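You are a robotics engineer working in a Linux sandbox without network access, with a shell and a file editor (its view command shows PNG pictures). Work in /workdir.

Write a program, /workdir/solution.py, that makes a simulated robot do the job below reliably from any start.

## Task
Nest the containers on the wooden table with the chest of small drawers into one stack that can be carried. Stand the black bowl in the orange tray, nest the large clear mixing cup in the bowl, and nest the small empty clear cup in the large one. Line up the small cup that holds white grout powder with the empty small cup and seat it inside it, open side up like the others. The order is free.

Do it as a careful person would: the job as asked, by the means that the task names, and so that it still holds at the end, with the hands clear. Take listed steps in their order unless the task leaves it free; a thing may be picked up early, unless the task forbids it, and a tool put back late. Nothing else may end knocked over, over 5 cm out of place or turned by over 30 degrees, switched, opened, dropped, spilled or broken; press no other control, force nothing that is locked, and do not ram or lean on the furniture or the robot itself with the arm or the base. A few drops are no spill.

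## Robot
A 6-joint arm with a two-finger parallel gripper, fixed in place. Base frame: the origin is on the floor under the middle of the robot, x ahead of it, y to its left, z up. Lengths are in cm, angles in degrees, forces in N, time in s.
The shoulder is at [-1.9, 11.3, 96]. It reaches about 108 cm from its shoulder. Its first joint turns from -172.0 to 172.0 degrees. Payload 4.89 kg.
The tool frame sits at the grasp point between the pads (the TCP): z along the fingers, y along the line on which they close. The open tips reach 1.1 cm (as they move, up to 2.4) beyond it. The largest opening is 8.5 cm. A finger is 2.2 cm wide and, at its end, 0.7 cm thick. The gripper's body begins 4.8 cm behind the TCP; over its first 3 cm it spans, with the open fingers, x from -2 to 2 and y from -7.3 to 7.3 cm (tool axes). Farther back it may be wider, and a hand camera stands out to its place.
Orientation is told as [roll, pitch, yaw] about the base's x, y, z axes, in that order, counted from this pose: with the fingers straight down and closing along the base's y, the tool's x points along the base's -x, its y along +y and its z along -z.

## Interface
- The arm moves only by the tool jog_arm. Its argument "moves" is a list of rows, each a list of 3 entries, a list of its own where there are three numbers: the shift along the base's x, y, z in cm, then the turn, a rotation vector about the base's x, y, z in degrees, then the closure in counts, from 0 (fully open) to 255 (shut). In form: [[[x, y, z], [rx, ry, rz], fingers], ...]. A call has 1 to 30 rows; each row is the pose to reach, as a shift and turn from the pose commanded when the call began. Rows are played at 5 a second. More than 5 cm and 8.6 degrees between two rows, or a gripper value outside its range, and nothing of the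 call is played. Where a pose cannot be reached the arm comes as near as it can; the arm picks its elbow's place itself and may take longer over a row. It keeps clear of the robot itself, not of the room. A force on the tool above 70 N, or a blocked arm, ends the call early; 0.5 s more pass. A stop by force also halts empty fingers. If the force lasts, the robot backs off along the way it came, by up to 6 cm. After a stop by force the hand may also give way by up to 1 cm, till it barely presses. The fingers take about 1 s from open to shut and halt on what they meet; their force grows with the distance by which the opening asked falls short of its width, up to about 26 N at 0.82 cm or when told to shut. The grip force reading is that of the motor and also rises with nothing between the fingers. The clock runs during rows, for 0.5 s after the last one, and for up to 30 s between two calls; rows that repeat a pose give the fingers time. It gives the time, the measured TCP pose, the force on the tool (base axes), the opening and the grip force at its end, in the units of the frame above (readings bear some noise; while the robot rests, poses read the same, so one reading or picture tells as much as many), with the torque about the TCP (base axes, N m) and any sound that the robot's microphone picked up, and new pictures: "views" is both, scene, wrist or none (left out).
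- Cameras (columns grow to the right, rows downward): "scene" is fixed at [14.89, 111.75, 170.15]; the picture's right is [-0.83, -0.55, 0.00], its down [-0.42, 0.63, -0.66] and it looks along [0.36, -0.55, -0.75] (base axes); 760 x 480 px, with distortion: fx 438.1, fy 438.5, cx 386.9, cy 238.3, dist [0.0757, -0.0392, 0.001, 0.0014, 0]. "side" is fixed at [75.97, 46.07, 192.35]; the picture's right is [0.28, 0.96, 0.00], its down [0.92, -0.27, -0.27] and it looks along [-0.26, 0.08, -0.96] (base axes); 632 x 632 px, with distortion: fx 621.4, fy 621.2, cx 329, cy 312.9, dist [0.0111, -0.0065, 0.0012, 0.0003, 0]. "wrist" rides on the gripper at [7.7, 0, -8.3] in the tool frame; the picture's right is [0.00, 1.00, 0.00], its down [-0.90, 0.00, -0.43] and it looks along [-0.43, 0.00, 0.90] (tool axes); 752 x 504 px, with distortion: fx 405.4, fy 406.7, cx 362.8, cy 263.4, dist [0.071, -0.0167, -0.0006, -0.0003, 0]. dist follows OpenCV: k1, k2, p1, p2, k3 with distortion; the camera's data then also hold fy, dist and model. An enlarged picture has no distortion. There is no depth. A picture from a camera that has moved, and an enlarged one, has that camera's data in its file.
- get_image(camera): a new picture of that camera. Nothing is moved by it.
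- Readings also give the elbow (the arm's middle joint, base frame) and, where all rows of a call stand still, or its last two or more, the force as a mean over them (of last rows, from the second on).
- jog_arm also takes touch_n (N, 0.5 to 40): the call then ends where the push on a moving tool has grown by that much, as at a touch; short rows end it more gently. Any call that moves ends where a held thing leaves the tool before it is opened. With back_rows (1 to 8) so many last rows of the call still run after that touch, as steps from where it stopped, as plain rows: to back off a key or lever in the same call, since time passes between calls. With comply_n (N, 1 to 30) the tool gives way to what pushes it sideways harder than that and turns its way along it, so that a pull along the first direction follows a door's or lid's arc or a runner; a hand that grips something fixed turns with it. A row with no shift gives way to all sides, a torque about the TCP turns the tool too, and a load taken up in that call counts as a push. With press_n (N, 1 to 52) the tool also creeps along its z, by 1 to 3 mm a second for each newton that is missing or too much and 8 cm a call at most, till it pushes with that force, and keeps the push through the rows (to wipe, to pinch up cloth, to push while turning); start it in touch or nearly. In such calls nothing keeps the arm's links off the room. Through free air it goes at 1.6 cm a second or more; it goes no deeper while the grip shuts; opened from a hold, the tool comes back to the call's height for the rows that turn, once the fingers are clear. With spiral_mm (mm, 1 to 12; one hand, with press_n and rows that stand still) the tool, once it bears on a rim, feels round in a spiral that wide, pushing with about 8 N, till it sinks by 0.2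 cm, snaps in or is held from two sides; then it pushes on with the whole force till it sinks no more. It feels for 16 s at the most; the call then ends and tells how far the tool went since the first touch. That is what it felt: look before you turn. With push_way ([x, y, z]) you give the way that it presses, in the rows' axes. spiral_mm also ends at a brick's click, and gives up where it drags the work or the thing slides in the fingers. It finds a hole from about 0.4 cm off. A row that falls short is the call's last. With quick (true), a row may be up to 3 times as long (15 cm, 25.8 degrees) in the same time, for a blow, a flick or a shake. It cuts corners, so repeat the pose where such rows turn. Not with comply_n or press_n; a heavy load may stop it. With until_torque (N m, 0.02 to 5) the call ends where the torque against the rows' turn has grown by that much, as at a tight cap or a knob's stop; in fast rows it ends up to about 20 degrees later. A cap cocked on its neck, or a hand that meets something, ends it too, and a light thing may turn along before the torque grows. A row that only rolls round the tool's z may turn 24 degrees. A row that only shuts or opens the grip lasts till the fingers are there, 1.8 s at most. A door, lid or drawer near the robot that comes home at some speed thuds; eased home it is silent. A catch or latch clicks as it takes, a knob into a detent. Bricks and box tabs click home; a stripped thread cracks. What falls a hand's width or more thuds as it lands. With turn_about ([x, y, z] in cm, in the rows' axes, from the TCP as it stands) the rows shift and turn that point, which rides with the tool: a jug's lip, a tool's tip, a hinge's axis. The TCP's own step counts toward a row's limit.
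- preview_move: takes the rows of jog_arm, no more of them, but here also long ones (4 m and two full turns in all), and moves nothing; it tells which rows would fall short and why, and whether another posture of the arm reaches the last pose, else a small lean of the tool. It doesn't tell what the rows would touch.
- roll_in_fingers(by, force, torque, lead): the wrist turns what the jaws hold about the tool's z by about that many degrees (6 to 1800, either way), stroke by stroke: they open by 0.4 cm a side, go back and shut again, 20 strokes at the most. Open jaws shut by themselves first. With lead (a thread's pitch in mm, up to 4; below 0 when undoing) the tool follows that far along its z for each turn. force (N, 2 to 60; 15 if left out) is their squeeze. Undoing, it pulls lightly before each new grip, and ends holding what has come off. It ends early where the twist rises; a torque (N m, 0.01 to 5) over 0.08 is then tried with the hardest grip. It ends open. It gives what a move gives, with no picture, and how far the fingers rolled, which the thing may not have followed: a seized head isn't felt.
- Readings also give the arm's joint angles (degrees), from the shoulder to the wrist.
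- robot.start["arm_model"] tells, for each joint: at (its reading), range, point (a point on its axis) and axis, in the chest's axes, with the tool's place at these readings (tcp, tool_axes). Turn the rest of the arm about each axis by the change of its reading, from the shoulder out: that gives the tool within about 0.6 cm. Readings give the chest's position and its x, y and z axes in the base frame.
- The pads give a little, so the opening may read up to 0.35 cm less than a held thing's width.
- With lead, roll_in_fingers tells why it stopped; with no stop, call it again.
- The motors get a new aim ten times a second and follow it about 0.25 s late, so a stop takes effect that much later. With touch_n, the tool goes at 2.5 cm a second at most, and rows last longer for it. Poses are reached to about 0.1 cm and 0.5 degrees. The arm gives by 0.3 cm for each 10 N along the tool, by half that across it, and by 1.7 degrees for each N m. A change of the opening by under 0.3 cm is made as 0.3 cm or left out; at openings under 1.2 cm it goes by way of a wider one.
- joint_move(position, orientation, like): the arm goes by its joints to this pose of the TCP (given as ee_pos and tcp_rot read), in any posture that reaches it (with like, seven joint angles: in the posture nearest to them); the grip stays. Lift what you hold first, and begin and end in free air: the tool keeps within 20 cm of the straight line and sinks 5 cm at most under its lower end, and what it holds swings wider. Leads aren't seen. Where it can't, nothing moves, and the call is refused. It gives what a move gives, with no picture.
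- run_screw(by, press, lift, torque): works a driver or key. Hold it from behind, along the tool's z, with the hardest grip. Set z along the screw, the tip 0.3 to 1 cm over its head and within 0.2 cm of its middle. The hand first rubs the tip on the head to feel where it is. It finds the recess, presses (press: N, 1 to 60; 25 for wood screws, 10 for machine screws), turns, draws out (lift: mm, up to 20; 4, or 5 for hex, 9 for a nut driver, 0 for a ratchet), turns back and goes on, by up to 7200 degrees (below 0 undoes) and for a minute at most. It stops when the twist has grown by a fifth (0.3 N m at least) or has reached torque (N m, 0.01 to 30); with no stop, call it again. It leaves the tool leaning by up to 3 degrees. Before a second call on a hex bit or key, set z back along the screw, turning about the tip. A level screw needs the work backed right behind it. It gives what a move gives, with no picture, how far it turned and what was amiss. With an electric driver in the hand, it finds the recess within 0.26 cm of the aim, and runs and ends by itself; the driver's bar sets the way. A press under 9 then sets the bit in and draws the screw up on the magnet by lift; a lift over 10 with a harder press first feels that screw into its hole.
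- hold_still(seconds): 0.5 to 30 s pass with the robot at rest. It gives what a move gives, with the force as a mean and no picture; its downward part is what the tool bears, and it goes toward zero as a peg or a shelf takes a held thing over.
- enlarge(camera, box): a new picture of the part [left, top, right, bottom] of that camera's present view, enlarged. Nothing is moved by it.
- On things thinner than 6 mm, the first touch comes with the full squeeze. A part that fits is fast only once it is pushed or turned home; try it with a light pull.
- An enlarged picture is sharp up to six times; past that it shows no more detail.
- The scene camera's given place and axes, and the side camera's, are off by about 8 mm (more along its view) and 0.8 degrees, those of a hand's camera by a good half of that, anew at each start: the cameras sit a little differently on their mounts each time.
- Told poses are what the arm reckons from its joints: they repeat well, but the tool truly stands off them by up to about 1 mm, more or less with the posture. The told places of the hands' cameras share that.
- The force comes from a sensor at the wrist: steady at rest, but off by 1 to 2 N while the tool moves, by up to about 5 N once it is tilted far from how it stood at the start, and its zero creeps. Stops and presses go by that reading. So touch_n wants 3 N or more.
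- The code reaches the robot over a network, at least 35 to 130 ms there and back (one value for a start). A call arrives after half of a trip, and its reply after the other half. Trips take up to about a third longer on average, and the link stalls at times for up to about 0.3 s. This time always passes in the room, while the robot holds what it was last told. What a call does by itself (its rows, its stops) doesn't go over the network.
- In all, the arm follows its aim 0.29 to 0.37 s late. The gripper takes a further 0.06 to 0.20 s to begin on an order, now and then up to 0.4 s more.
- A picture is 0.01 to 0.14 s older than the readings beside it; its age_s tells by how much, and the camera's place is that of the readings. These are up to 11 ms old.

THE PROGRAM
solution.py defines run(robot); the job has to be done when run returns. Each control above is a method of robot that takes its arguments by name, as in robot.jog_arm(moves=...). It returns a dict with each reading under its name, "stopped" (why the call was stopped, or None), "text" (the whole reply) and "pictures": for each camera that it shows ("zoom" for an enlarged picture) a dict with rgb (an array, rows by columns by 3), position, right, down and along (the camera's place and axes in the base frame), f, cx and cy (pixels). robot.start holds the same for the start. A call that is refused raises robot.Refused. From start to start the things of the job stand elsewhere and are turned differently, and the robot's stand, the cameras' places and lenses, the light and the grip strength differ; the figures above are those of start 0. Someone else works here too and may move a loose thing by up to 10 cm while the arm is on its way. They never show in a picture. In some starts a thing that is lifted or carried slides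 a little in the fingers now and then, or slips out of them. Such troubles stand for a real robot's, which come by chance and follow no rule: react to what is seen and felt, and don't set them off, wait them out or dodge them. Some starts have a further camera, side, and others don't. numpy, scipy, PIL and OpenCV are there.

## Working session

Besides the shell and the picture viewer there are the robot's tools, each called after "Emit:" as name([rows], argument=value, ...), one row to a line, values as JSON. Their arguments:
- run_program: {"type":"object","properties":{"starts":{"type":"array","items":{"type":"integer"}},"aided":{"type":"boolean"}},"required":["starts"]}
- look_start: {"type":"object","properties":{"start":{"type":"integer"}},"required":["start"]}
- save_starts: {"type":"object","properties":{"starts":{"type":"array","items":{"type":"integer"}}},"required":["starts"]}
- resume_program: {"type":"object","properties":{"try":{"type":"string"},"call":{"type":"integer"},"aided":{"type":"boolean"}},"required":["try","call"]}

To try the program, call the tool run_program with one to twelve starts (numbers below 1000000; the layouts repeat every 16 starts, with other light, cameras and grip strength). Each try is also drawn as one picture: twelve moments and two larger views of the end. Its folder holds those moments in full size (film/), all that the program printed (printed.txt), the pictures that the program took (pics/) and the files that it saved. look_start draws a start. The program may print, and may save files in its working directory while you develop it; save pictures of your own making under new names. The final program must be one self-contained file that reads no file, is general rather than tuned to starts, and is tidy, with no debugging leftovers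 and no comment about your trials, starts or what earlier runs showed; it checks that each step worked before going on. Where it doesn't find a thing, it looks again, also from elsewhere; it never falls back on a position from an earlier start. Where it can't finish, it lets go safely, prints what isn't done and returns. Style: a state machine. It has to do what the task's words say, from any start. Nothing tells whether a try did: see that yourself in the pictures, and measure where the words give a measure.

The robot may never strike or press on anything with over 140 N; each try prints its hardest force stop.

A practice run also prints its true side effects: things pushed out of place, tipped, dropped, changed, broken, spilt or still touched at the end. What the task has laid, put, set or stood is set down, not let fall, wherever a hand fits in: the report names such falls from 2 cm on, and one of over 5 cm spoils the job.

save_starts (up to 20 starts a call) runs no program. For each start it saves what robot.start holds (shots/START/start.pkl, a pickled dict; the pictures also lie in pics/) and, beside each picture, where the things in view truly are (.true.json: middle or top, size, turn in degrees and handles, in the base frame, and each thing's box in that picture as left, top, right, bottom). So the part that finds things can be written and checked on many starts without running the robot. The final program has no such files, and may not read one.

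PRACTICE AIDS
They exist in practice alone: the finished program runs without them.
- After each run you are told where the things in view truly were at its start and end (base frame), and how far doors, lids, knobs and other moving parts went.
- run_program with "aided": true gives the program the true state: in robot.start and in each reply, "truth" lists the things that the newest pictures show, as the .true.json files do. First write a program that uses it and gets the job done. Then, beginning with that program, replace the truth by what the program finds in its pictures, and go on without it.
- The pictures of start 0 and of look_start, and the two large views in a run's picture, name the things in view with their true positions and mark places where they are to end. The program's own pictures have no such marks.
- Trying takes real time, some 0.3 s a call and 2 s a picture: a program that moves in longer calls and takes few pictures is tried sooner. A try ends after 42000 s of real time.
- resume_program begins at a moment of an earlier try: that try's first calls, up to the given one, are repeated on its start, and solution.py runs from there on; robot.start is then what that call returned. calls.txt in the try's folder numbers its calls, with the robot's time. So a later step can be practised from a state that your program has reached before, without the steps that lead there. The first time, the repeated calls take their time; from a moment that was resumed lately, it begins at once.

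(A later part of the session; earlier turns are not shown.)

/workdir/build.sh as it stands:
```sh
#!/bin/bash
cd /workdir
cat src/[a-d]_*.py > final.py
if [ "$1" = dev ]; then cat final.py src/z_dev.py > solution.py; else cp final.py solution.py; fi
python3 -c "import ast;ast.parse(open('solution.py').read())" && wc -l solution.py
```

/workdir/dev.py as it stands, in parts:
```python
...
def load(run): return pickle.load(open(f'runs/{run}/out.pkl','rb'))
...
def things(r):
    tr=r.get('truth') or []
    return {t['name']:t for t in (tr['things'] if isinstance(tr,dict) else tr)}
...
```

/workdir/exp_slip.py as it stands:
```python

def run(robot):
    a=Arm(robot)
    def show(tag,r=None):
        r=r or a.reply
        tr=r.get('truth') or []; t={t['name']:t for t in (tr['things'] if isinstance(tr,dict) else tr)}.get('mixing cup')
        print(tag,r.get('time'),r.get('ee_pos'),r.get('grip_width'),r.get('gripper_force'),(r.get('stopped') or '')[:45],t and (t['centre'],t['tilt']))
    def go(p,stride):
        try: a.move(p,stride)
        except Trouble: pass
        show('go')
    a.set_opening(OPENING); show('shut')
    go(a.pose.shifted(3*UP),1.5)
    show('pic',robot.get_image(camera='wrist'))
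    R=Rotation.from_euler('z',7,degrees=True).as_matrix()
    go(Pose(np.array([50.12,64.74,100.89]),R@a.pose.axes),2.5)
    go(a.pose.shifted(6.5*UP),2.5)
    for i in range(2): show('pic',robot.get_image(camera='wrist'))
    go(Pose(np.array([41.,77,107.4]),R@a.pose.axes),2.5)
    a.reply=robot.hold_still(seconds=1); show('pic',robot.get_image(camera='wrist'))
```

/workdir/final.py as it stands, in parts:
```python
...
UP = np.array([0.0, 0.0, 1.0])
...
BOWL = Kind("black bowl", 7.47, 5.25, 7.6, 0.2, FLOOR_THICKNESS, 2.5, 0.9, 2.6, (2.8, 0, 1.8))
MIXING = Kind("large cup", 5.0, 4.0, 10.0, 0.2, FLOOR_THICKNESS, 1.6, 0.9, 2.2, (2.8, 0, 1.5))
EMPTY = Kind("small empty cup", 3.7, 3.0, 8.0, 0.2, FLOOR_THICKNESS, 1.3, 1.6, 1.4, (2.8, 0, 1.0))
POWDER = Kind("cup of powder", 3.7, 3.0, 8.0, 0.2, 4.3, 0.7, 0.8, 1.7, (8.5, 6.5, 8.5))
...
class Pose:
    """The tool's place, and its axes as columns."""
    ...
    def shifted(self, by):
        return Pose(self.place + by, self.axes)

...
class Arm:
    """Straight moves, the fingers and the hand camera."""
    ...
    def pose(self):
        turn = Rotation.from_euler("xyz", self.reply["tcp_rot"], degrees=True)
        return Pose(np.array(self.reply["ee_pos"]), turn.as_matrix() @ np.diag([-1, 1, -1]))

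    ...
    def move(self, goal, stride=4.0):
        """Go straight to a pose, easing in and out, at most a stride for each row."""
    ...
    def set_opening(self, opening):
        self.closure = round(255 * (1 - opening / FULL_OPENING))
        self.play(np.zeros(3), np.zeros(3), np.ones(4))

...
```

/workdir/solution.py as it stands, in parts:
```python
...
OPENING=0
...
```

```bash
cd /workdir && cat src/d_job.py
```

```text
# ---------------------------------------------------------------------- the job

class State(Enum):
    CALIBRATE = auto()
    SURVEY = auto()
    CHECK_STACK = auto()
    LOCATE = auto()
    GRASP = auto()
    CARRY = auto()
    ALIGN = auto()
    LOWER = auto()
    RELEASE = auto()
    RECOVER = auto()
    RETREAT = auto()
    END = auto()


class Job:
    """The state machine: each state is a method that returns the next state."""

    def __init__(self, robot):
        self.arm = Arm(robot)
        self.cameras = [name for name in ("side", "scene") if name in robot.start["pictures"]]
        self.table = USUAL_TABLE_HEIGHT
        self.calibrated = False
        self.tray = None
        self.row_side = 0  # the way round the base in which the containers stand from the tray
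        self.stack = []  # sightings of the nested containers, from the bowl up
        self.released = 0  # how many containers may be in the stack
        self.standing = {}  # sightings of the containers on the table
        self.grip = None
        self.held = None  # sighting of the held container, in the tool's frame
        self.misses = 0
        self.troubles = 0

    def run(self):
        state = State.CALIBRATE
        while state is not State.END:
            try:
                state = getattr(self, state.name.lower())()
            except Trouble as trouble:
                print(f"{state.name.lower()}: {trouble}")
                self.troubles += 1
                if state is State.RETREAT or self.troubles > MAX_TROUBLES + 2:
                    break
                state = State.RECOVER
        self.report()

    def report(self):
        hosts = ["orange tray"] + [kind.name for kind in ORDER]
        for kind, host in list(zip(ORDER, hosts))[len(self.stack):]:
            print(f"Not done: the {kind.name} is not in the {host}.")
        if len(self.stack) == len(ORDER):
            print("Done: all containers are nested in one stack.")

    # What is known.

    @property
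    def kind(self):
        """The container whose turn it is."""
        return ORDER[len(self.stack)]

    @property
    def host(self):
        """The sighting of the thing that takes the next container."""
        return self.stack[-1] if self.stack else self.tray

    @property
    def seat(self):
        """Where the next container's foot belongs."""
        seat = self.host.foot + self.kind.seat * UP
        if self.kind is EMPTY and self.grip:
            # The outer finger needs room between this cup and the large one.
            seat = seat + 0.45 * level(azimuth(seat) + self.grip.final_swing - 70 * self.grip.side)
        return seat

    @property
    def pile(self):
        """The stack as an obstacle."""
        tops = [seen.foot[2] + kind.height for kind, seen in zip(ORDER, self.stack)]
        top = max(tops, default=self.table + TRAY_HEIGHT)
        return Obstacle(at_height(self.host.foot, top), np.linalg.norm(TRAY_SIZE) / 2)

    @property
    def neighbours(self):
        return [Obstacle(seen.foot + kind.height * UP, kind.rim)
                for kind, seen in self.standing.items() if kind is not self.kind]

    # Looking.

    def look_at(self, foot, oblique=False):
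        point = at_height(foot, self.table + 9) - 1.5 * level(azimuth(foot))
        self.arm.closure = 0
        self.arm.move(viewing_pose(point, 28, 59) if oblique else viewing_pose(point, 24, 32))
        return self.arm.view()

    def tray_from_afar(self):
        """The tray as the fixed cameras show it, to within a few centimetres."""
        return best_of([patch for name in self.cameras
                        for patch in orange_patches(View(self.arm.picture(name)), self.table)])

    def sweep(self, stations):
        """Pictures from stations given by their angle from the tray, radius, height and tilt."""
        pictures = []
        for angle, radius, height, tilt in stations:
            angle = azimuth(self.tray.foot) + self.row_side * angle
            self.arm.move(Pose(polar(radius, angle, self.table + height), hand_axes(angle + 3, tilt)))
            pictures.append(self.arm.picture())
        return pictures

    def find_containers(self, pictures):
        views = [View(picture, self.arm.mount) for picture in pictures]
        middle = polar(80, azimuth(self.tray.foot) + 25 * self.row_side, self.table)
        for kind in ORDER[len(self.stack):]:
            seen = find_standing(views, kind, middle, 55)
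            if seen:
                self.standing[kind] = seen

    def measure_tray(self):
        guess = self.tray
        for oblique in (False, True):
            view = self.look_at(guess.foot, oblique)
            patch = best_of(orange_patches(view, self.table)) or guess
            seen = fit_tray([view], patch, 0.4)
            if seen.support > 2 * CLEARLY_SEEN:
                return seen
            guess = self.tray_from_afar() or patch
        raise Trouble("the tray is not to be seen")

    def measure_held(self):
        """Measure how the container sits in the fingers; returns the picture for more."""
        self.require_hold()
        view, pose = self.arm.view(), self.arm.pose
        guess = pose.to_base(self.held)
        seen = fit_held(view, self.kind, guess, pose, 0.12, 1.2)
        slid = fit_held(view, self.kind, guess, pose, 0.5, 5.0)
        if slid.support > seen.support + 0.04:
            seen = slid
        if seen.support < PARTLY_SEEN:
            raise Trouble(f"the {self.kind.name} is not to be seen in the fingers")
        self.held = pose.to_tool(seen)
        return view

    def host_in_place(self, view):
        """Whether the stack still stands where it was measured."""
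        if not self.stack:
            seen, known = fit_tray([view], self.tray, 0.3), self.tray
        else:
            known = self.stack[0]
            seen = fit_upright([view], BOWL, known.foot, 0.3)
        return seen.support > 0.15 and apart(seen.foot, known.foot) < 0.6

    # Holding.

    @property
    def holding(self):
        return self.held is not None and self.arm.opening > self.kind.openings[1] + 0.3

    def require_hold(self):
        if not self.holding:
            raise Trouble(f"the {self.kind.name} is not in the fingers")

    @property
    def held_foot(self):
        return self.arm.pose.to_base(self.held).foot

    def bring_to(self, foot, swing=None, stride=2.5):
        """Move the held container's foot to a place, standing it upright on the way."""
        pose = self.arm.pose
        righting = Rotation.from_rotvec(np.cross(pose.to_base(self.held).axis, UP))
        axes = righting.as_matrix() @ pose.axes
        if swing is not None:
            turn = azimuth(foot) + swing - Pose(foot, axes).heading
            axes = Rotation.from_euler("z", turn, degrees=True).as_matrix() @ axes
        self.arm.move(Pose(foot - axes @ self.held.foot, axes), stride)
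        self.require_hold()

    def height_for(self, start, end):
        """The height of the held container's foot that clears all between two places."""
        way = np.linspace(start, end, 30)
        tops = [obstacle.top[2] + HEADROOM for obstacle in self.neighbours + [self.pile]
                if apart(way, obstacle.top).min() < obstacle.radius + self.kind.rim + 1]
        return max(tops + [self.table + CARRY_HEIGHT])

    def let_go(self):
        self.arm.set_opening(self.kind.openings[2])
        self.held = None
        self.withdraw()

    def withdraw(self):
        """Draw the fingers up along the wall until they are over the rims around them."""
        pose = self.arm.pose
        self.arm.move(pose.shifted((self.kind.grip_depth + 3) * pose.along_pads), stride=1.0)
        self.grip = None

    # The states.

    def calibrate(self):
        """Turn the hand toward the table, and learn the camera's mount and the table's height."""
        start = self.arm.pose
        angle = azimuth(start.place)
        self.arm.move(Pose(polar(60, angle, 125), start.axes))
        self.arm.move(Pose(polar(60, angle, 125), hand_axes(angle + 90, 0)))
        self.tray = self.tray_from_afar()
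        if not self.tray:
            raise Trouble("the fixed cameras do not show the tray")
        self.row_side = -1
        facing = azimuth(self.tray.foot) + 20 * self.row_side
        self.arm.move(Pose(polar(62, (angle + facing) / 2, 124), hand_axes((angle + facing) / 2 + 90, 0)))
        pictures = []
        for radius, angle, tilt, spin in ((66, facing, 25, 120), (68, facing + 10, 28, 60)):
            self.arm.move(Pose(polar(radius, angle, 122), hand_axes(angle, tilt, spin=spin)))
            pictures.append(self.arm.picture())
        row = self.sweep([(0, 60, 34, 55), (20, 56, 34, 58), (42, 60, 34, 55), (24, 72, 30, 38)])
        self.arm.mount, points = calibrate_mount(pictures + row)
        self.table = table_height(points, self.tray.foot) or self.table
        self.tray = replace(self.tray, foot=at_height(self.tray.foot, self.table))
        self.calibrated = True
        self.find_containers(row)
        return State.CHECK_STACK

    def survey(self):
        """Look for the missing container from a wider row of places."""
        radius, tilt = ((60, 52), (68, 42), (57, 58))[self.troubles % 3]
        self.find_containers(self.sweep([(angle, radius, 32, tilt) for angle in (-12, 6, 24, 42, 58)]))
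        if self.kind not in self.standing:
            self.troubles += 5
            raise Trouble(f"the {self.kind.name} is not to be seen standing on the table")
        return State.LOCATE

    def check_stack(self):
        """See from two sides which containers sit properly in the tray and in each other."""
        self.stack = []
        if self.released:
            views = [self.look_at(self.tray.foot, oblique) for oblique in (True, False)]
            bowl = find_nested(views, BOWL, self.tray.foot + BOWL.seat * UP, 14)
            if bowl:
                tray = fit_tray(views[:1], replace(self.tray, foot=at_height(bowl.foot, self.table)), 0.8)
                if tray.support > PARTLY_SEEN and apart(tray.foot, bowl.foot) < BOWL.play:
                    self.tray, self.stack = tray, [bowl]
            while 0 < len(self.stack) < self.released:
                seen = find_nested(views, self.kind, self.seat, self.kind.play)
                if not seen:
                    break
                self.stack.append(seen)
        for kind in ORDER[:len(self.stack)]:
            self.standing.pop(kind, None)
        if not self.stack:
            self.tray = self.measure_tray()
        return State.RETREAT if len(self.stack) == len(ORDER) else State.LOCATE

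    def locate(self):
        """Measure the next container from close by, following it if it has been moved."""
        known = self.standing.pop(self.kind, None)
        if not known:
            return State.SURVEY
        seen = find_standing([self.look_at(known.foot)], self.kind, known.foot, 16)
        if not seen:
            raise Trouble(f"the {self.kind.name} is no longer where it was")
        self.standing[self.kind] = seen
        return State.GRASP if apart(seen.foot, known.foot) < 4 else State.LOCATE

    def grasp(self):
        """Bring the fingers down over the rim, looking again on the way, and shut them."""
        kind, arm = self.kind, self.arm
        entry = self.pile.top[2] + HEADROOM - self.seat[2]
        seen = self.standing[kind]
        grip = choose_grip(kind, seen.foot, self.seat, entry, self.neighbours + [self.pile])

        def look_again():
            now = fit_upright([arm.view()], kind, seen.foot, 0.25)
            if now.support < PARTLY_SEEN or apart(now.foot, seen.foot) > 0.5:
                raise Trouble(f"the {kind.name} has moved")
            return now

        arm.set_opening(kind.openings[0])
        pose = grip_pose(kind, seen.foot, grip.side, grip.swing, grip.tilt)
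        arm.move(pose.shifted((kind.grip_depth + 2.5) * pose.along_pads))
        seen = look_again()
        self.grip = grip
        pose = grip_pose(kind, seen.foot, grip.side, grip.swing, grip.tilt)
        if arm.feel(pose.place - arm.pose.place, stride=0.5):
            raise Trouble("the fingers met something on their way down")
        arm.move(pose)
        seen = look_again()
        arm.set_opening(kind.openings[1])
        self.held = arm.pose.to_tool(seen)
        self.require_hold()
        self.misses = 0
        return State.CARRY

    def carry(self):
        """Carry the container low over the table, and raise it only near the stack."""
        start, goal = self.held_foot, self.seat
        back = unit(at_height(start - goal, 0))
        near = goal + back * min(apart(start, goal), self.pile.radius + self.kind.rim + 10)
        height = self.height_for(start, near)
        self.arm.move(self.arm.pose.shifted((height - start[2]) * UP), stride=1.5)
        self.measure_held()
        self.bring_to(at_height(near, height), self.grip.final_swing)
        height = self.height_for(near, goal)
        self.bring_to(at_height(near, height))
        self.bring_to(at_height(goal + back * (self.kind.rim + 6), height), self.grip.final_swing)
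        if not self.host_in_place(self.measure_held()):
            raise Trouble("the stack has moved")
        return State.ALIGN

    def align(self):
        """Hold the container upright right over its seat."""
        over = at_height(self.seat, self.pile.top[2] + HEADROOM)
        self.bring_to(over, self.grip.final_swing)
        if not self.host_in_place(self.measure_held()):
            raise Trouble("the stack has moved")
        for _ in range(2):
            self.bring_to(over)
        return State.LOWER

    def lower(self):
        """Lower the container until it is felt to land, and see that this is at its seat."""
        landed = False
        for depth, stride in ((1.2, 0.2 if self.kind is POWDER else 0.4), (-1.8, 0.15)):
            landed = landed or self.arm.feel((self.seat[2] + depth - self.held_foot[2]) * UP, stride)
        self.require_hold()
        if landed and self.held_foot[2] - self.seat[2] < self.kind.gap:
            return State.RELEASE
        self.misses += 1
        self.arm.move(self.arm.pose.shifted((self.pile.top[2] + HEADROOM - self.held_foot[2]) * UP), 1.0)
        if self.misses > 3:
            raise Trouble(f"the {self.kind.name} does not reach its seat")
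        return State.ALIGN

    def release(self):
        self.released = len(self.stack) + 1
        self.let_go()
        return State.CHECK_STACK

    def recover(self):
        """Set down what is held, free the hand, and begin the step again or give up."""
        if self.holding:
            home, foot = self.standing[self.kind].foot, self.held_foot
            if apart(home, foot) > 1:
                height = self.height_for(foot, home)
                self.arm.move(self.arm.pose.shifted(max(height - foot[2], 0) * UP), stride=1.5)
                self.bring_to(at_height(home, height), self.grip.swing)
            self.arm.feel((self.table - 1.5 - self.held_foot[2]) * UP, stride=0.3)
        if self.held:
            self.standing[self.kind] = Sighting(at_height(self.held_foot, self.table), UP, 0.0)
            self.released = len(self.stack) + 1
            self.let_go()
        elif self.grip:
            self.withdraw()
        if self.troubles > MAX_TROUBLES:
            return State.RETREAT
        return State.CHECK_STACK if self.calibrated else State.CALIBRATE

    def retreat(self):
        """Take the hand up and back from the table."""
        angle = azimuth(self.arm.pose.place)
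        self.arm.move(Pose(polar(62, angle, self.table + 34), self.arm.pose.axes))
        return State.END


def run(robot):
    Job(robot).run()
```

```bash
cd /workdir && ls runs | tr '\n' ' '; echo; ls runs/009_start11; sed -n 45,70p runs/009_start11/calls.txt | cut -c1-220; cat runs/009_start11/log.txt | sed -n 1,60p | cut -c1-200
```

```text
002_start0 003_start0 004_start6 005_start11 005_start13 005_start14 005_start3 005_start4 005_start8 006_start1 006_start10 006_start12 006_start13 006_start15 006_start2 006_start4 006_start5 006_start7 006_start8 007_start0 008_start0 008_start1 008_start13 008_start2 009_start10 009_start11 009_start12 009_start14 009_start15 009_start3 009_start4 009_start5 009_start6 009_start7 009_start8 009_start9 010_start11 
calls.txt
film
film.png
log.txt
out.pkl
pics
printed.txt
solution.py
45 80.5 s jog_arm
46 80.5 s get_image
47 84.5 s jog_arm
48 84.6 s get_image
49 87.4 s jog_arm
50 89.3 s jog_arm
51 89.4 s get_image
52 92.2 s jog_arm
53 93.5 s jog_arm
54 93.5 s get_image
55 95.7 s jog_arm
56 97.6 s jog_arm
57 97.6 s get_image
58 100.1 s jog_arm
59 101.5 s jog_arm
60 103.4 s jog_arm
61 106.0 s jog_arm
62 108.5 s jog_arm
63 108.5 s get_image
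64 110.9 s jog_arm
65 110.9 s get_image
66 114.2 s jog_arm
67 114.3 s get_image
68 117.4 s jog_arm
69 117.4 s get_image
70 119.8 s jog_arm
CALIBRATE  (call 0, t=0)
    mount [0.23 0.09 -0.58 -0.07 -0.04 0.21] table 87.96 side -1
    black bowl sup 0.68 foot [49.06 65.86 87.96] tilt 0.0 | err [0.06 -0.14 -0.04] true tilt 0
    large cup sup 0.68 foot [60.39 54.69 87.96] tilt 0.0 | err [0.09 -0.01 -0.04] true tilt 0
    small empty cup sup 0.61 foot [72.94 50.94 87.96] tilt 0.0 | err [0.04 -0.06 -0.04] true tilt 0
    cup of powder sup 0.61 foot [76.60 39.37 87.96] tilt 0.0 | err [-0.00 -0.03 -0.04] true tilt 0
CHECK_STACK  (call 17, t=24)
    tray sup 0.94 foot [38.84 82.48 87.96] tilt 0.0 | err [0.04 -0.02 0.01] true tilt 0
LOCATE  (call 19, t=39)
    black bowl sup 0.74 foot [49.01 65.93 87.96] tilt 0.0 | err [0.01 -0.07 -0.04] true tilt 0
GRASP  (call 21, t=42)
    Grip(side=1, tilt=30, swing=3, final_swing=3) width 0.55 force 23.3
CARRY  (call 28, t=54)
    held black bowl sup 0.64 foot [48.90 65.78 91.07] tilt 1.4 | err [-0.06 -0.05 -0.03] true tilt 2 in tool [-4.11 4.96 7.57] w 0.55
    held black bowl sup 0.63 foot [45.95 70.99 91.77] tilt 0.7 | err [0.01 -0.03 -0.13] true tilt 1 in tool [-4.12 5.07 7.72] w 0.55
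    host True tray sup 0.81 foot [38.85 82.49 87.96] tilt 0.0 | err [0.05 -0.01 0.01] true tilt 0
ALIGN  (call 34, t=60)
    held black bowl sup 0.58 foot [38.87 82.51 91.89] tilt 0.4 | err [0.08 -0.01 -0.21] true tilt 1 in tool [-4.13 5.04 7.80] w 0.55
    host True tray sup 0.29 foot [39.00 82.37 87.96] tilt 0.0 | err [0.20 -0.13 0.01] true tilt 0
LOWER  (call 38, t=66)
   call 40 stop: stopped in row 13: the force on the tool changed by as much as was asked; the commanded pose now lies on the row's line, as far along as the tool got  [1.80 -0.20 -0.60]
    -> RELEASE foot-seat [0.03 -0.01 -0.15] black bowl sup 0.58 foot [38.87 82.48 88.21] tilt 0.2 | err [0.06 -0.03 -0.19] true tilt 0
RELEASE  (call 40, t=71)
CHECK_STACK  (call 42, t=76)
    tray sup 0.54 foot [38.93 82.50 87.96] tilt 0.0 | err [0.03 0.00 0.01] true tilt 0
    black bowl sup 0.88 foot [38.83 82.49 88.28] tilt 0.0 | err [0.03 -0.01 -0.12] true tilt 0
LOCATE  (call 46, t=80)
    large cup sup 0.72 foot [60.33 54.66 87.96] tilt 0.0 | err [0.03 -0.04 -0.04] true tilt 0
GRASP  (call 48, t=84)
    Grip(side=1, tilt=30, swing=3, final_swing=3) width 0.64 force 23.9
CARRY  (call 55, t=96)
    held large cup sup 0.55 foot [60.46 54.65 91.02] tilt 0.8 | err [0.01 0.00 -0.08] true tilt 1 in tool [-4.65 3.82 9.14] w 0.64
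   call 59 stop: stopped in row 6: the held thing left the tool; the commanded pose is now the measured one  [-0.30 -0.30 -1.30]
carry: a move was stopped (stopped in row 6: the held thing left the tool; the commanded pose is now the measured one)
RECOVER  (call 59, t=102)
CHECK_STACK  (call 61, t=106)
    tray sup 0.54 foot [38.85 82.77 87.96] tilt 0.0 | err [-0.05 0.27 0.01] true tilt 0
    black bowl sup 0.87 foot [38.82 82.51 88.30] tilt 0.0 | err [0.02 0.01 -0.10] true tilt 0
LOCATE  (call 65, t=111)
locate: the large cup is no longer where it was
RECOVER  (call 67, t=114)
CHECK_STACK  (call 67, t=114)
    tray sup 0.55 foot [39.06 82.58 87.96] tilt 0.0 | err [0.16 0.08 0.01] true tilt 0
    black bowl sup 0.88 foot [38.82 82.52 88.26] tilt 0.0 | err [0.02 0.02 -0.14] true tilt 0
LOCATE  (call 71, t=120)
SURVEY  (call 71, t=120)
survey: the large cup is not to be seen standing on the table
RECOVER  (call 81, t=134)
CHECK_STACK  (call 81, t=134)
    tray sup 0.54 foot [38.83 82.67 87.96] tilt 0.0 | err [-0.07 0.17 0.01] true tilt 0
    black bowl sup 0.88 foot [38.82 82.51 88.30] tilt 0.0 | err [0.02 0.01 -0.10] true tilt 0
LOCATE  (call 85, t=150)
SURVEY  (call 85, t=150)
survey: the large cup is not to be seen standing on the table
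RECOVER  (call 95, t=164)
RETREAT  (call 95, t=164)
Not done: the large cup is not in the black bowl.
Not done: the small empty cup is not in the large cup.
Not done: the cup of powder is not in the small empty cup.
```

```bash
cd /workdir && cat runs/010_start11/printed.txt; python3 - <<'E'
import pickle,numpy as np
from dev import *
for run in ['008_start1','009_start5','009_start11']:
    D=load(run)
    for i,e in enumerate(D['log']):
        r=e[3]
        if r.get('stopped') and 'left the tool' in r['stopped']:
            print(run,i+1,e[0],r['time'],r['ee_pos'],r['tcp_rot'],r['grip_width'],r['stopped'][:30])
            print('   prev',[(x[3].get('time'),x[3].get('ee_pos'),x[3].get('grip_width'),x[3].get('contact_force')) for x in D['log'][i-5:i] if 'ee_pos' in x[3]])
            print(r['text'])
            for e2 in D['log'][i:i+12]:
                t=things(e2[3]).get('mixing cup')
                if t: print(t); break
E
python3 dev.py 009_start11 54 80
```

```text
shut 95.5 [56.5, 57.47, 97.81] 0.64 24.1  ([60.4, 54.7, 93.1], 1)
go 97.4 [56.51, 57.48, 100.81] 0.64 24.1  ([60.4, 54.7, 96.1], 1)
pic None None None None  ([60.4, 54.7, 96.1], 1)
go 99.7 [50.11, 64.73, 100.91] 0.64 24.0  ([54.3, 62.5, 96.2], 1)
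go 101.1 [50.1, 64.75, 107.45] 0.0 18.8 stopped in row 6: the held thing left the too ([43.6, 62.4, 92.5], 84)
pic None None None None  ([43.5, 62.3, 92.5], 84)
pic None None None None  ([43.5, 62.1, 92.4], 85)
go 104.3 [41.01, 77.02, 107.41] 0.0 18.3  ([43.5, 61.8, 92.4], 85)
pic None None None None  ([43.5, 61.8, 92.4], 85)
008_start1 59 carry 109.2 [49.75, 74.82, 107.33] [6.6, 30.1, -116.9] 0.0 stopped in row 6: the held thi
   prev [(102.1, [61.51, 62.59, 98.01], 0.63, [0.7, 0.4, -0.4]), (104.0, [61.5, 62.64, 101.04], 0.63, [0.4, 0.5, -1.4]), (107.7, [49.73, 74.78, 100.83], 0.63, [0.5, 0.3, -0.6])]
time: 109.2
ee_pos: [49.75, 74.82, 107.33]
tcp_rot: [6.6, 30.1, -116.9]
contact_force: [0.3, 0.2, -1.2]
mean force: [0.13, 0.53, -0.89]
ft_torque: [0.04, 0.01, 0.02]
grip_width: 0.0
gripper_force: 17.8
joint angles: [50.9, 37.8, 0.0, 61.8, 130.4, 90.4, 169.4]
elbow: [21.9, 20.7, 129.6]
joints allow a turn about the tool's z of: [0.0, -340.0]
chest position: [0.01, 0.0, 95.99]
chest axes: [[1.0, 0.0, 0.0], [0.0, 1.0, 0.0], [0.0, 0.0, 1.0]]
stopped in row 6: the held thing left the tool; the commanded pose is now the measured one
{'name': 'mixing cup', 'centre': [44.3, 73.7, 92.5], 'size': [10.0, 9.8, 10.0], 'yaw': -93.0, 'tilt': 84, 'foot_top_z': [85.4, 99.6]}
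009_start5 67 carry 117.8 [60.14, 66.6, 101.01] [6.2, 30.0, -126.0] 0.0 stopped in row 9: the held thi
   prev [(111.0, [72.45, 58.91, 97.95], 2.83, [-0.4, -1.9, 0.5]), (113.3, [72.44, 58.91, 97.96], 0.65, [-0.1, -1.7, 1.1]), (115.2, [72.43, 58.93, 100.93], 0.65, [0.4, -2.3, 0.3])]
time: 117.8
ee_pos: [60.14, 66.6, 101.01]
tcp_rot: [6.2, 30.0, -126.0]
contact_force: [0.5, -1.7, 0.7]
ft_torque: [0.18, 0.1, 0.14]
grip_width: 0.0
gripper_force: 15.1
joint angles: [41.9, 38.8, 0.0, 69.5, 139.0, 90.1, 169.6]
elbow: [25.4, 18.31, 129.11]
joints allow a turn about the tool's z of: [0.0, -340.0]
chest position: [-0.02, 0.01, 96.02]
chest axes: [[1.0, 0.0001, 0.0], [-0.0001, 1.0, 0.0], [0.0, 0.0, 1.0]]
stopped in row 9: the held thing left the tool; the commanded pose is now the measured one
{'name': 'mixing cup', 'centre': [63.8, 63.1, 92.5], 'size': [10.0, 9.8, 10.0], 'yaw': -146.0, 'tilt': 84, 'foot_top_z': [85.0, 99.9]}
009_start11 59 carry 101.5 [50.13, 64.74, 107.2] [6.0, 29.8, -121.7] 0.0 stopped in row 6: the held thi
   prev [(95.7, [56.47, 57.47, 97.81], 0.64, [-0.7, -0.1, -1.0]), (97.6, [56.5, 57.47, 100.83], 0.64, [0.6, -0.9, -1.7]), (100.1, [50.12, 64.74, 100.89], 0.64, [-0.2, 0.1, -0.7])]
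time: 101.5
ee_pos: [50.13, 64.74, 107.2]
tcp_rot: [6.0, 29.8, -121.7]
contact_force: [-0.3, -0.3, -1.3]
mean force: [-0.03, -0.09, -0.78]
ft_torque: [0.18, -0.13, 0.01]
grip_width: 0.0
gripper_force: 18.7
joint angles: [45.8, 26.1, 0.0, 80.3, 136.8, 89.8, 169.2]
elbow: [18.6, 13.9, 134.19]
joints allow a turn about the tool's z of: [0.0, -340.0]
chest position: [-0.01, -0.0, 95.98]
chest axes: [[1.0, 0.0, 0.0], [0.0, 1.0, 0.0], [0.0, 0.0, 1.0]]
stopped in row 6: the held thing left the tool; the commanded pose is now the measured one
{'name': 'mixing cup', 'centre': [43.4, 62.1, 92.5], 'size': [10.0, 9.8, 10.0], 'yaw': -80.0, 'tilt': 85, 'foot_top_z': [85.2, 99.7]}
```

View /tmp/m.png

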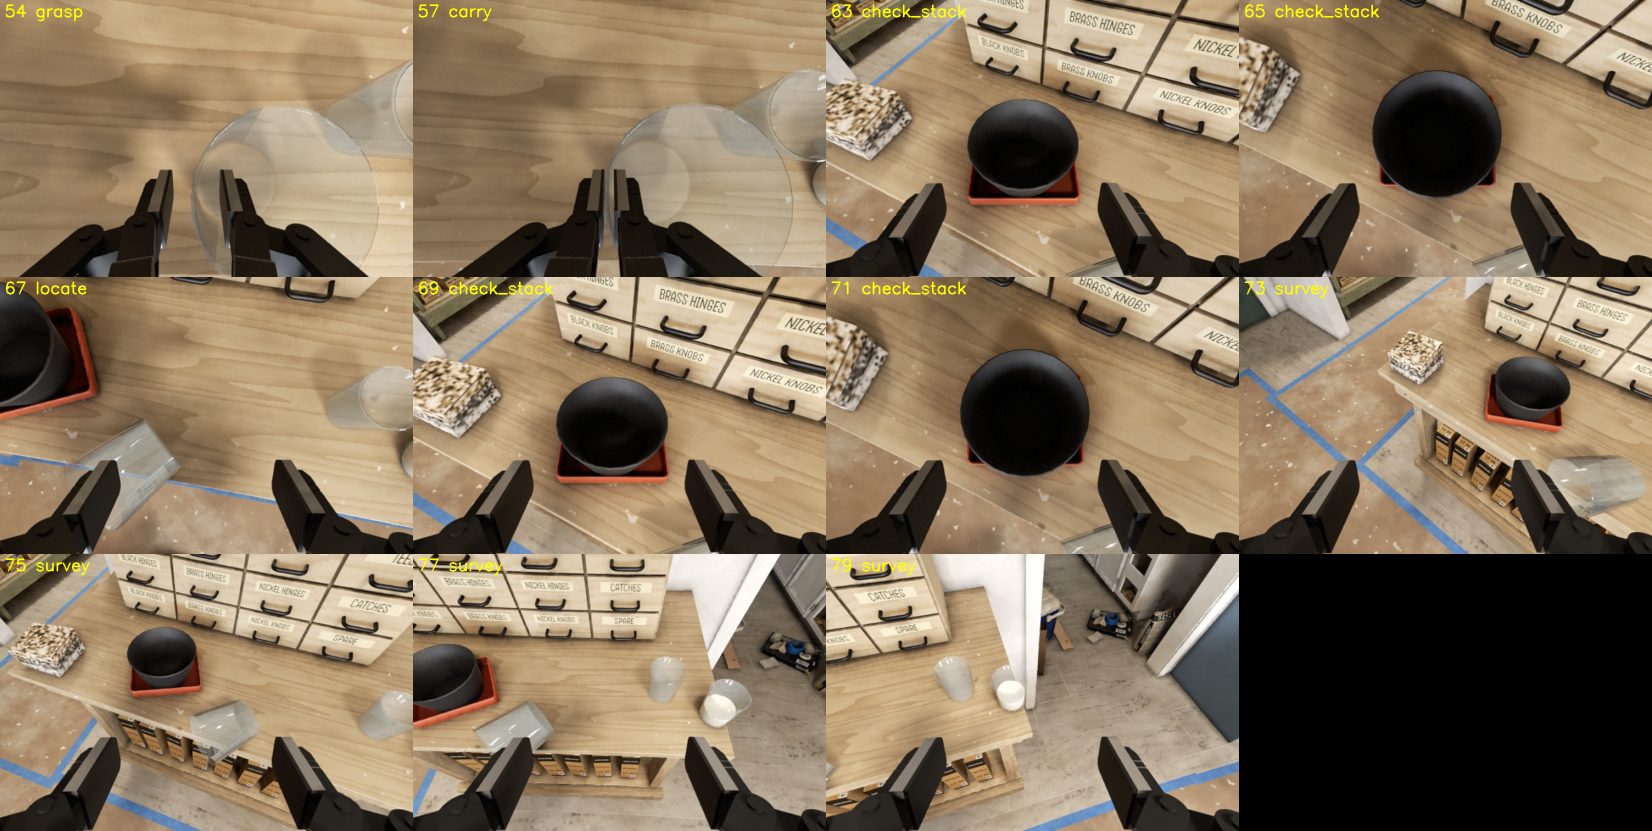

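```bash
cd /workdir && (cat final.py; echo "OPENING=0.4"; cat exp_slip.py) > solution.py && echo ok
```

```text
ok
```

Emit:
resume_program(try="009_start11", call=53, aided=true)

```text
start 11: the program ran to its end; ended at 106 s after 10 calls; force stops 0; side effects: cup is still touched; picture: runs/011_start11/film.png
truly, at the start (base frame, cm): grout bowl middle [49.0, 66.0, 91.8], turned -45.0 degrees; empty hardware tray middle [38.8, 82.5, 89.2], turned 161.0 degrees; mixing cup middle [60.3, 54.7, 93.0], turned -45.0 degrees; empty paint cup middle [72.9, 51.0, 92.0], turned 70.0 degrees; cup of grout powder middle [76.6, 39.4, 92.0], turned -45.0 degrees
truly, at the end (base frame, cm): grout bowl middle [38.8, 82.5, 92.2], turned -34.0 degrees; empty hardware tray middle [38.9, 82.5, 89.2], turned 161.0 degrees; mixing cup middle [45.5, 75.3, 102.6], turned -30.0 degrees; empty paint cup middle [72.9, 51.0, 92.0], turned 70.0 degrees; cup of grout powder middle [76.6, 39.4, 92.0], turned -45.0 degrees; braces drawer middle [61.0, 99.9, 108.4], slid to 0.0 (shut 0.0, open 16.0); brass hinges drawer middle [61.0, 99.9, 99.9], slid to 0.0 (shut 0.0, open 16.0); red nuts drawer middle [61.0, 99.9, 116.9], slid to 0.0 (shut 0.0, open 16.0); elbows drawer middle [73.0, 87.9, 108.4], slid to 0.0 (shut 0.0, open 16.0); crimp ring middle [49.2, 109.0, 115.5], turned -49.0 degrees; brass knobs drawer middle [61.0, 99.9, 91.4], slid to 0.0 (shut 0.0, open 16.0); nickel hinges drawer middle [73.0, 87.9, 99.9], slid to 0.0 (shut 0.0, open 16.0); yellow nuts drawer middle [73.0, 87.9, 116.9], slid to 0.0 (shut 0.0, open 16.0); dowels drawer middle [49.0, 111.9, 108.4], slid to 0.0 (shut 0.0, open 16.0); crimp ring middle [46.5, 111.8, 115.5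], turned -33.0 degrees; worktop sample middle [15.4, 98.9, 93.0], turned -37.0 degrees
truly, parts that move: catches drawer slides from 0 (shut) to 160 (open) mm: 0 at the start, 0 to 0 on the way, 0 at the end; spare drawer slides from 0 (shut) to 160 (open) mm: 0 at the start, 0 to 0 on the way, 0 at the end; nickel hinges drawer slides from 0 (shut) to 160 (open) mm: 0 at the start, 0 to 0 on the way, 0 at the end; nickel knobs drawer slides from 0 (shut) to 160 (open) mm: 0 at the start, 0 to 0 on the way, 0 at the end; tees drawer slides from 0 (shut) to 160 (open) mm: 0 at the start, 0 to 0 on the way, 0 at the end; elbows drawer slides from 0 (shut) to 160 (open) mm: 0 at the start, 0 to 0 on the way, 0 at the end; old hardware drawer slides from 0 (shut) to 160 (open) mm: 0 at the start, 0 to 0 on the way, 0 at the end; yellow nuts drawer slides from 0 (shut) to 160 (open) mm: 0 at the start, 0 to 0 on the way, 0 at the end
shut 95.3 [56.5, 57.47, 97.81] 0.64 23.1  ([60.4, 54.7, 93.1], 1)
go 97.2 [56.5, 57.5, 100.84] 0.64 7.5  ([60.5, 54.8, 96.1], 1)
pic None None None None  ([60.5, 54.8, 96.1], 1)
go 99.5 [50.09, 64.76, 100.92] 0.64 8.0  ([54.3, 62.5, 96.1], 1)
go 101.4 [50.1, 64.74, 107.44] 0.64 8.2  ([54.3, 62.5, 102.6], 1)
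pic None None None None  ([54.3, 62.5, 102.6], 1)
pic None None None None  ([54.3, 62.5, 102.6], 1)
go 104.6 [40.99, 76.96, 107.38] 0.64 7.7  ([45.5, 75.3, 102.6], 1)
pic None None None None  ([45.5, 75.3, 102.6], 1)
```

```bash
cd /workdir && for d in runs/00[89]_start*; do echo "$d $(grep -E 'Grip\(' $d/log.txt | sed 's/.*width//; s/force/F/' | tr '\n' ';') $(grep -c 'call.*left the tool' $d/log.txt)"; done; python3 - <<'E'
from dev import *
import glob
for d in sorted(glob.glob('runs/00[89]_start*')):
    D=load(d[5:])
    for i,e in enumerate(D['log']):
        r=e[3]
        if r.get('stopped') and 'left the tool' in r['stopped']:
            print(d,i+1,r['_job']['n'],r['time'],r['ee_pos'],r['stopped'][:18],[(x[3].get('time'),x[3].get('ee_pos'),x[3].get('grip_width')) for x in D['log'][i-5:i] if 'ee_pos' in x[3]])
E
```

```text
runs/008_start0  
runs/008_start1  
runs/008_start13  
runs/008_start2  
runs/009_start10  0.76 F 31.8; 0.64 F 30.6; 0.69 F 31.4; 0.69 F 31.6; 7.28 F 32.0; 1
runs/009_start11  0.55 F 23.3; 0.64 F 23.9; 1
runs/009_start12  0.64 F 20.3; 0.64 F 20.5; 0.64 F 20.4; 7.25 F 21.0; 0
runs/009_start14  0.67 F 20.7; 0.64 F 20.1; 0.64 F 20.0; 7.25 F 20.6; 0
runs/009_start15  0.56 F 36.3; 0.64 F 36.8; 0.64 F 36.0; 7.23 F 29.6; 0
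runs/009_start3  0.47 F 40.1; 0.65 F 41.6; 0.65 F 41.4; 7.16 F 42.5; 0
runs/009_start4  0.71 F 39.7; 0.65 F 39.0; 0.65 F 38.8; 7.28 F 35.2; 0
runs/009_start5  0.67 F 20.6; 0.65 F 19.8; 1
runs/009_start6  0.51 F 37.3; 0.64 F 38.7; 0.61 F 38.1; 7.17 F 26.7; 0
runs/009_start7  0.64 F 33.5; 0.6 F 31.9; 0.64 F 32.8; 7.16 F 25.8; 0
runs/009_start8  0.59 F 30.7; 0.65 F 31.1; 0.68 F 31.7; 7.28 F 31.7; 0
runs/009_start9  0.58 F 27.3; 0.65 F 28.2; 0.65 F 28.4; 7.16 F 23.0; 0
runs/008_start1 59 1 109.2 [49.75, 74.82, 107.33] stopped in row 6:  [(102.1, [61.51, 62.59, 98.01], 0.63), (104.0, [61.5, 62.64, 101.04], 0.63), (107.7, [49.73, 74.78, 100.83], 0.63)]
runs/009_start10 96 2 169.4 [56.51, 56.18, 99.57] stopped in row 6:  [(163.5, [61.55, 51.25, 96.62], 2.84), (165.7, [61.53, 51.12, 96.61], 0.69), (167.6, [61.56, 51.22, 99.6], 0.69)]
runs/009_start11 59 1 101.5 [50.13, 64.74, 107.2] stopped in row 6:  [(95.7, [56.47, 57.47, 97.81], 0.64), (97.6, [56.5, 57.47, 100.83], 0.64), (100.1, [50.12, 64.74, 100.89], 0.64)]
runs/009_start5 67 1 117.8 [60.14, 66.6, 101.01] stopped in row 9:  [(111.0, [72.45, 58.91, 97.95], 2.83), (113.3, [72.44, 58.91, 97.96], 0.65), (115.2, [72.43, 58.93, 100.93], 0.65)]grep: runs/008_start0/log.txt: No such file or directory
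grep: runs/008_start0/log.txt: No such file or directory
grep: runs/008_start1/log.txt: No such file or directory
grep: runs/008_start1/log.txt: No such file or directory
grep: runs/008_start13/log.txt: No such file or directory
grep: runs/008_start13/log.txt: No such file or directory
grep: runs/008_start2/log.txt: No such file or directory
grep: runs/008_start2/log.txt: No such file or directory
```

```bash
cd /workdir && cat > exp_slip2.py <<'E'

def run(robot):
    a=Arm(robot)
    def show(tag,r=None):
        r=r or a.reply
        tr=r.get('truth') or []; t={t['name']:t for t in (tr['things'] if isinstance(tr,dict) else tr)}.get('mixing cup')
        print(tag,r.get('time'),r.get('ee_pos'),r.get('grip_width'),r.get('gripper_force'),(r.get('stopped') or '')[:45],t and (t['centre'],t['tilt']))
    def go(p,stride):
        try: a.move(p,stride)
        except Trouble: pass
        show('go')
    a.set_opening(OPENING); show('shut')
    p0=a.pose
    go(a.pose.shifted(3*UP),1.5)
    R=Rotation.from_euler('z',7,degrees=True).as_matrix()
    for i in range(3):
        go(Pose(np.array([50.12,64.74,100.89]),R@p0.axes),2.5)
        go(a.pose.shifted(12*UP),2.5)
        go(Pose(np.array([41.,77,113.]),R@R@p0.axes),2.5)
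        go(p0.shifted(15*UP),2.5)
        go(p0.shifted(3*UP),2.5)
    a.reply=robot.hold_still(seconds=1); show('pic',robot.get_image(camera='wrist'))
E
(cat final.py; echo "OPENING=0.4"; cat exp_slip2.py) > solution.py && echo ok
```

```text
ok
```

Emit:
resume_program(try="009_start11", call=53, aided=true)

```text
start 11: the program ran to its end; ended at 143 s after 19 calls; force stops 0; side effects: cup is still touched; picture: runs/012_start11/film.png
truly, at the start (base frame, cm): grout bowl middle [49.0, 66.0, 91.8], turned -45.0 degrees; empty hardware tray middle [38.8, 82.5, 89.2], turned 161.0 degrees; mixing cup middle [60.3, 54.7, 93.0], turned -45.0 degrees; empty paint cup middle [72.9, 51.0, 92.0], turned 70.0 degrees; cup of grout powder middle [76.6, 39.4, 92.0], turned -45.0 degrees
truly, at the end (base frame, cm): grout bowl middle [38.8, 82.5, 92.2], turned -34.0 degrees; empty hardware tray middle [38.9, 82.5, 89.2], turned 161.0 degrees; mixing cup middle [60.5, 54.8, 96.1], turned -43.0 degrees; empty paint cup middle [72.9, 51.0, 92.0], turned 70.0 degrees; cup of grout powder middle [76.6, 39.4, 92.0], turned -45.0 degrees; catches drawer middle [85.0, 75.9, 99.9], slid to 0.0 (shut 0.0, open 16.0); nickel hinges drawer middle [73.0, 87.9, 99.9], slid to 0.0 (shut 0.0, open 16.0); tees drawer middle [85.0, 75.9, 108.4], slid to 0.0 (shut 0.0, open 16.0); spare drawer middle [85.0, 75.9, 91.4], slid to 0.0 (shut 0.0, open 16.0); elbows drawer middle [73.0, 87.9, 108.4], slid to 0.0 (shut 0.0, open 16.0); nickel knobs drawer middle [73.0, 87.9, 91.4], slid to 0.0 (shut 0.0, open 16.0); old hardware drawer middle [85.0, 75.9, 116.9], slid to 0.0 (shut 0.0, open 16.0); yellow nuts drawer middle [73.0, 87.9, 116.9], slid to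 0.0 (shut 0.0, open 16.0); brass hinges drawer middle [61.0, 99.9, 99.9], slid to 0.0 (shut 0.0, open 16.0); braces drawer middle [61.0, 99.9, 108.4], slid to 0.0 (shut 0.0, open 16.0); brass knobs drawer middle [61.0, 99.9, 91.4], slid to 0.0 (shut 0.0, open 16.0)
truly, parts that move: catches drawer slides from 0 (shut) to 160 (open) mm: 0 at the start, 0 to 0 on the way, 0 at the end; spare drawer slides from 0 (shut) to 160 (open) mm: 0 at the start, 0 to 0 on the way, 0 at the end; nickel hinges drawer slides from 0 (shut) to 160 (open) mm: 0 at the start, 0 to 0 on the way, 0 at the end; nickel knobs drawer slides from 0 (shut) to 160 (open) mm: 0 at the start, 0 to 0 on the way, 0 at the end; tees drawer slides from 0 (shut) to 160 (open) mm: 0 at the start, 0 to 0 on the way, 0 at the end; elbows drawer slides from 0 (shut) to 160 (open) mm: 0 at the start, 0 to 0 on the way, 0 at the end; old hardware drawer slides from 0 (shut) to 160 (open) mm: 0 at the start, 0 to 0 on the way, 0 at the end; yellow nuts drawer slides from 0 (shut) to 160 (open) mm: 0 at the start, 0 to 0 on the way, 0 at the end
shut 95.3 [56.5, 57.47, 97.81] 0.64 23.1  ([60.4, 54.7, 93.1], 1)
go 97.2 [56.51, 57.5, 100.81] 0.64 22.7  ([60.4, 54.7, 96.1], 1)
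go 99.5 [50.08, 64.76, 100.96] 0.64 22.8  ([54.3, 62.5, 96.2], 1)
go 102.2 [50.11, 64.77, 112.91] 0.64 23.5  ([54.3, 62.5, 108.2], 1)
go 105.2 [41.03, 76.96, 113.02] 0.64 22.9  ([45.5, 75.2, 108.3], 1)
go 109.3 [56.45, 57.54, 112.85] 0.64 22.5  ([60.3, 54.8, 108.1], 1)
go 112.0 [56.51, 57.39, 100.77] 0.64 22.9  ([60.4, 54.7, 96.1], 1)
go 114.2 [50.1, 64.75, 100.93] 0.64 23.2  ([54.3, 62.5, 96.2], 1)
go 116.9 [50.12, 64.74, 112.91] 0.64 22.8  ([54.3, 62.5, 108.2], 1)
go 120.0 [41.01, 76.99, 112.97] 0.64 23.5  ([45.5, 75.3, 108.2], 1)
go 124.1 [56.51, 57.48, 112.79] 0.64 23.6  ([60.4, 54.8, 108.1], 1)
go 126.7 [56.5, 57.51, 100.85] 0.64 23.2  ([60.4, 54.8, 96.1], 1)
go 129.0 [50.12, 64.68, 100.89] 0.64 22.9  ([54.3, 62.5, 96.2], 1)
go 131.8 [50.08, 64.71, 112.87] 0.64 23.0  ([54.3, 62.5, 108.2], 1)
go 134.8 [41.01, 77.0, 113.0] 0.64 22.6  ([45.4, 75.3, 108.3], 1)
go 138.9 [56.52, 57.42, 112.85] 0.64 23.1  ([60.4, 54.7, 108.1], 1)
go 141.6 [56.51, 57.52, 100.78] 0.64 22.9  ([60.5, 54.8, 96.1], 1)
pic None None None None  ([60.5, 54.8, 96.1], 1)
```

```bash
cd /workdir && ./build.sh dev && sed -i 's/2.2, (2.8, 0, 1.5))/2.2, (2.8, 0.4, 1.5))/; s/1.4, (2.8, 0, 1.0))/1.4, (2.8, 0.4, 1.0))/; s/self.kind.openings\[1\] + 0.3/self.kind.openings[1] + 0.12/' solution.py && diff <(cat final.py src/z_dev.py) solution.py
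```

```text
1010 solution.py
66,67c66,67
< MIXING = Kind("large cup", 5.0, 4.0, 10.0, 0.2, FLOOR_THICKNESS, 1.6, 0.9, 2.2, (2.8, 0, 1.5))
< EMPTY = Kind("small empty cup", 3.7, 3.0, 8.0, 0.2, FLOOR_THICKNESS, 1.3, 1.6, 1.4, (2.8, 0, 1.0))
---
> MIXING = Kind("large cup", 5.0, 4.0, 10.0, 0.2, FLOOR_THICKNESS, 1.6, 0.9, 2.2, (2.8, 0.4, 1.5))
> EMPTY = Kind("small empty cup", 3.7, 3.0, 8.0, 0.2, FLOOR_THICKNESS, 1.3, 1.6, 1.4, (2.8, 0.4, 1.0))
729c729
<         return self.held is not None and self.arm.opening > self.kind.openings[1] + 0.3
---
>         return self.held is not None and self.arm.opening > self.kind.openings[1] + 0.12
```

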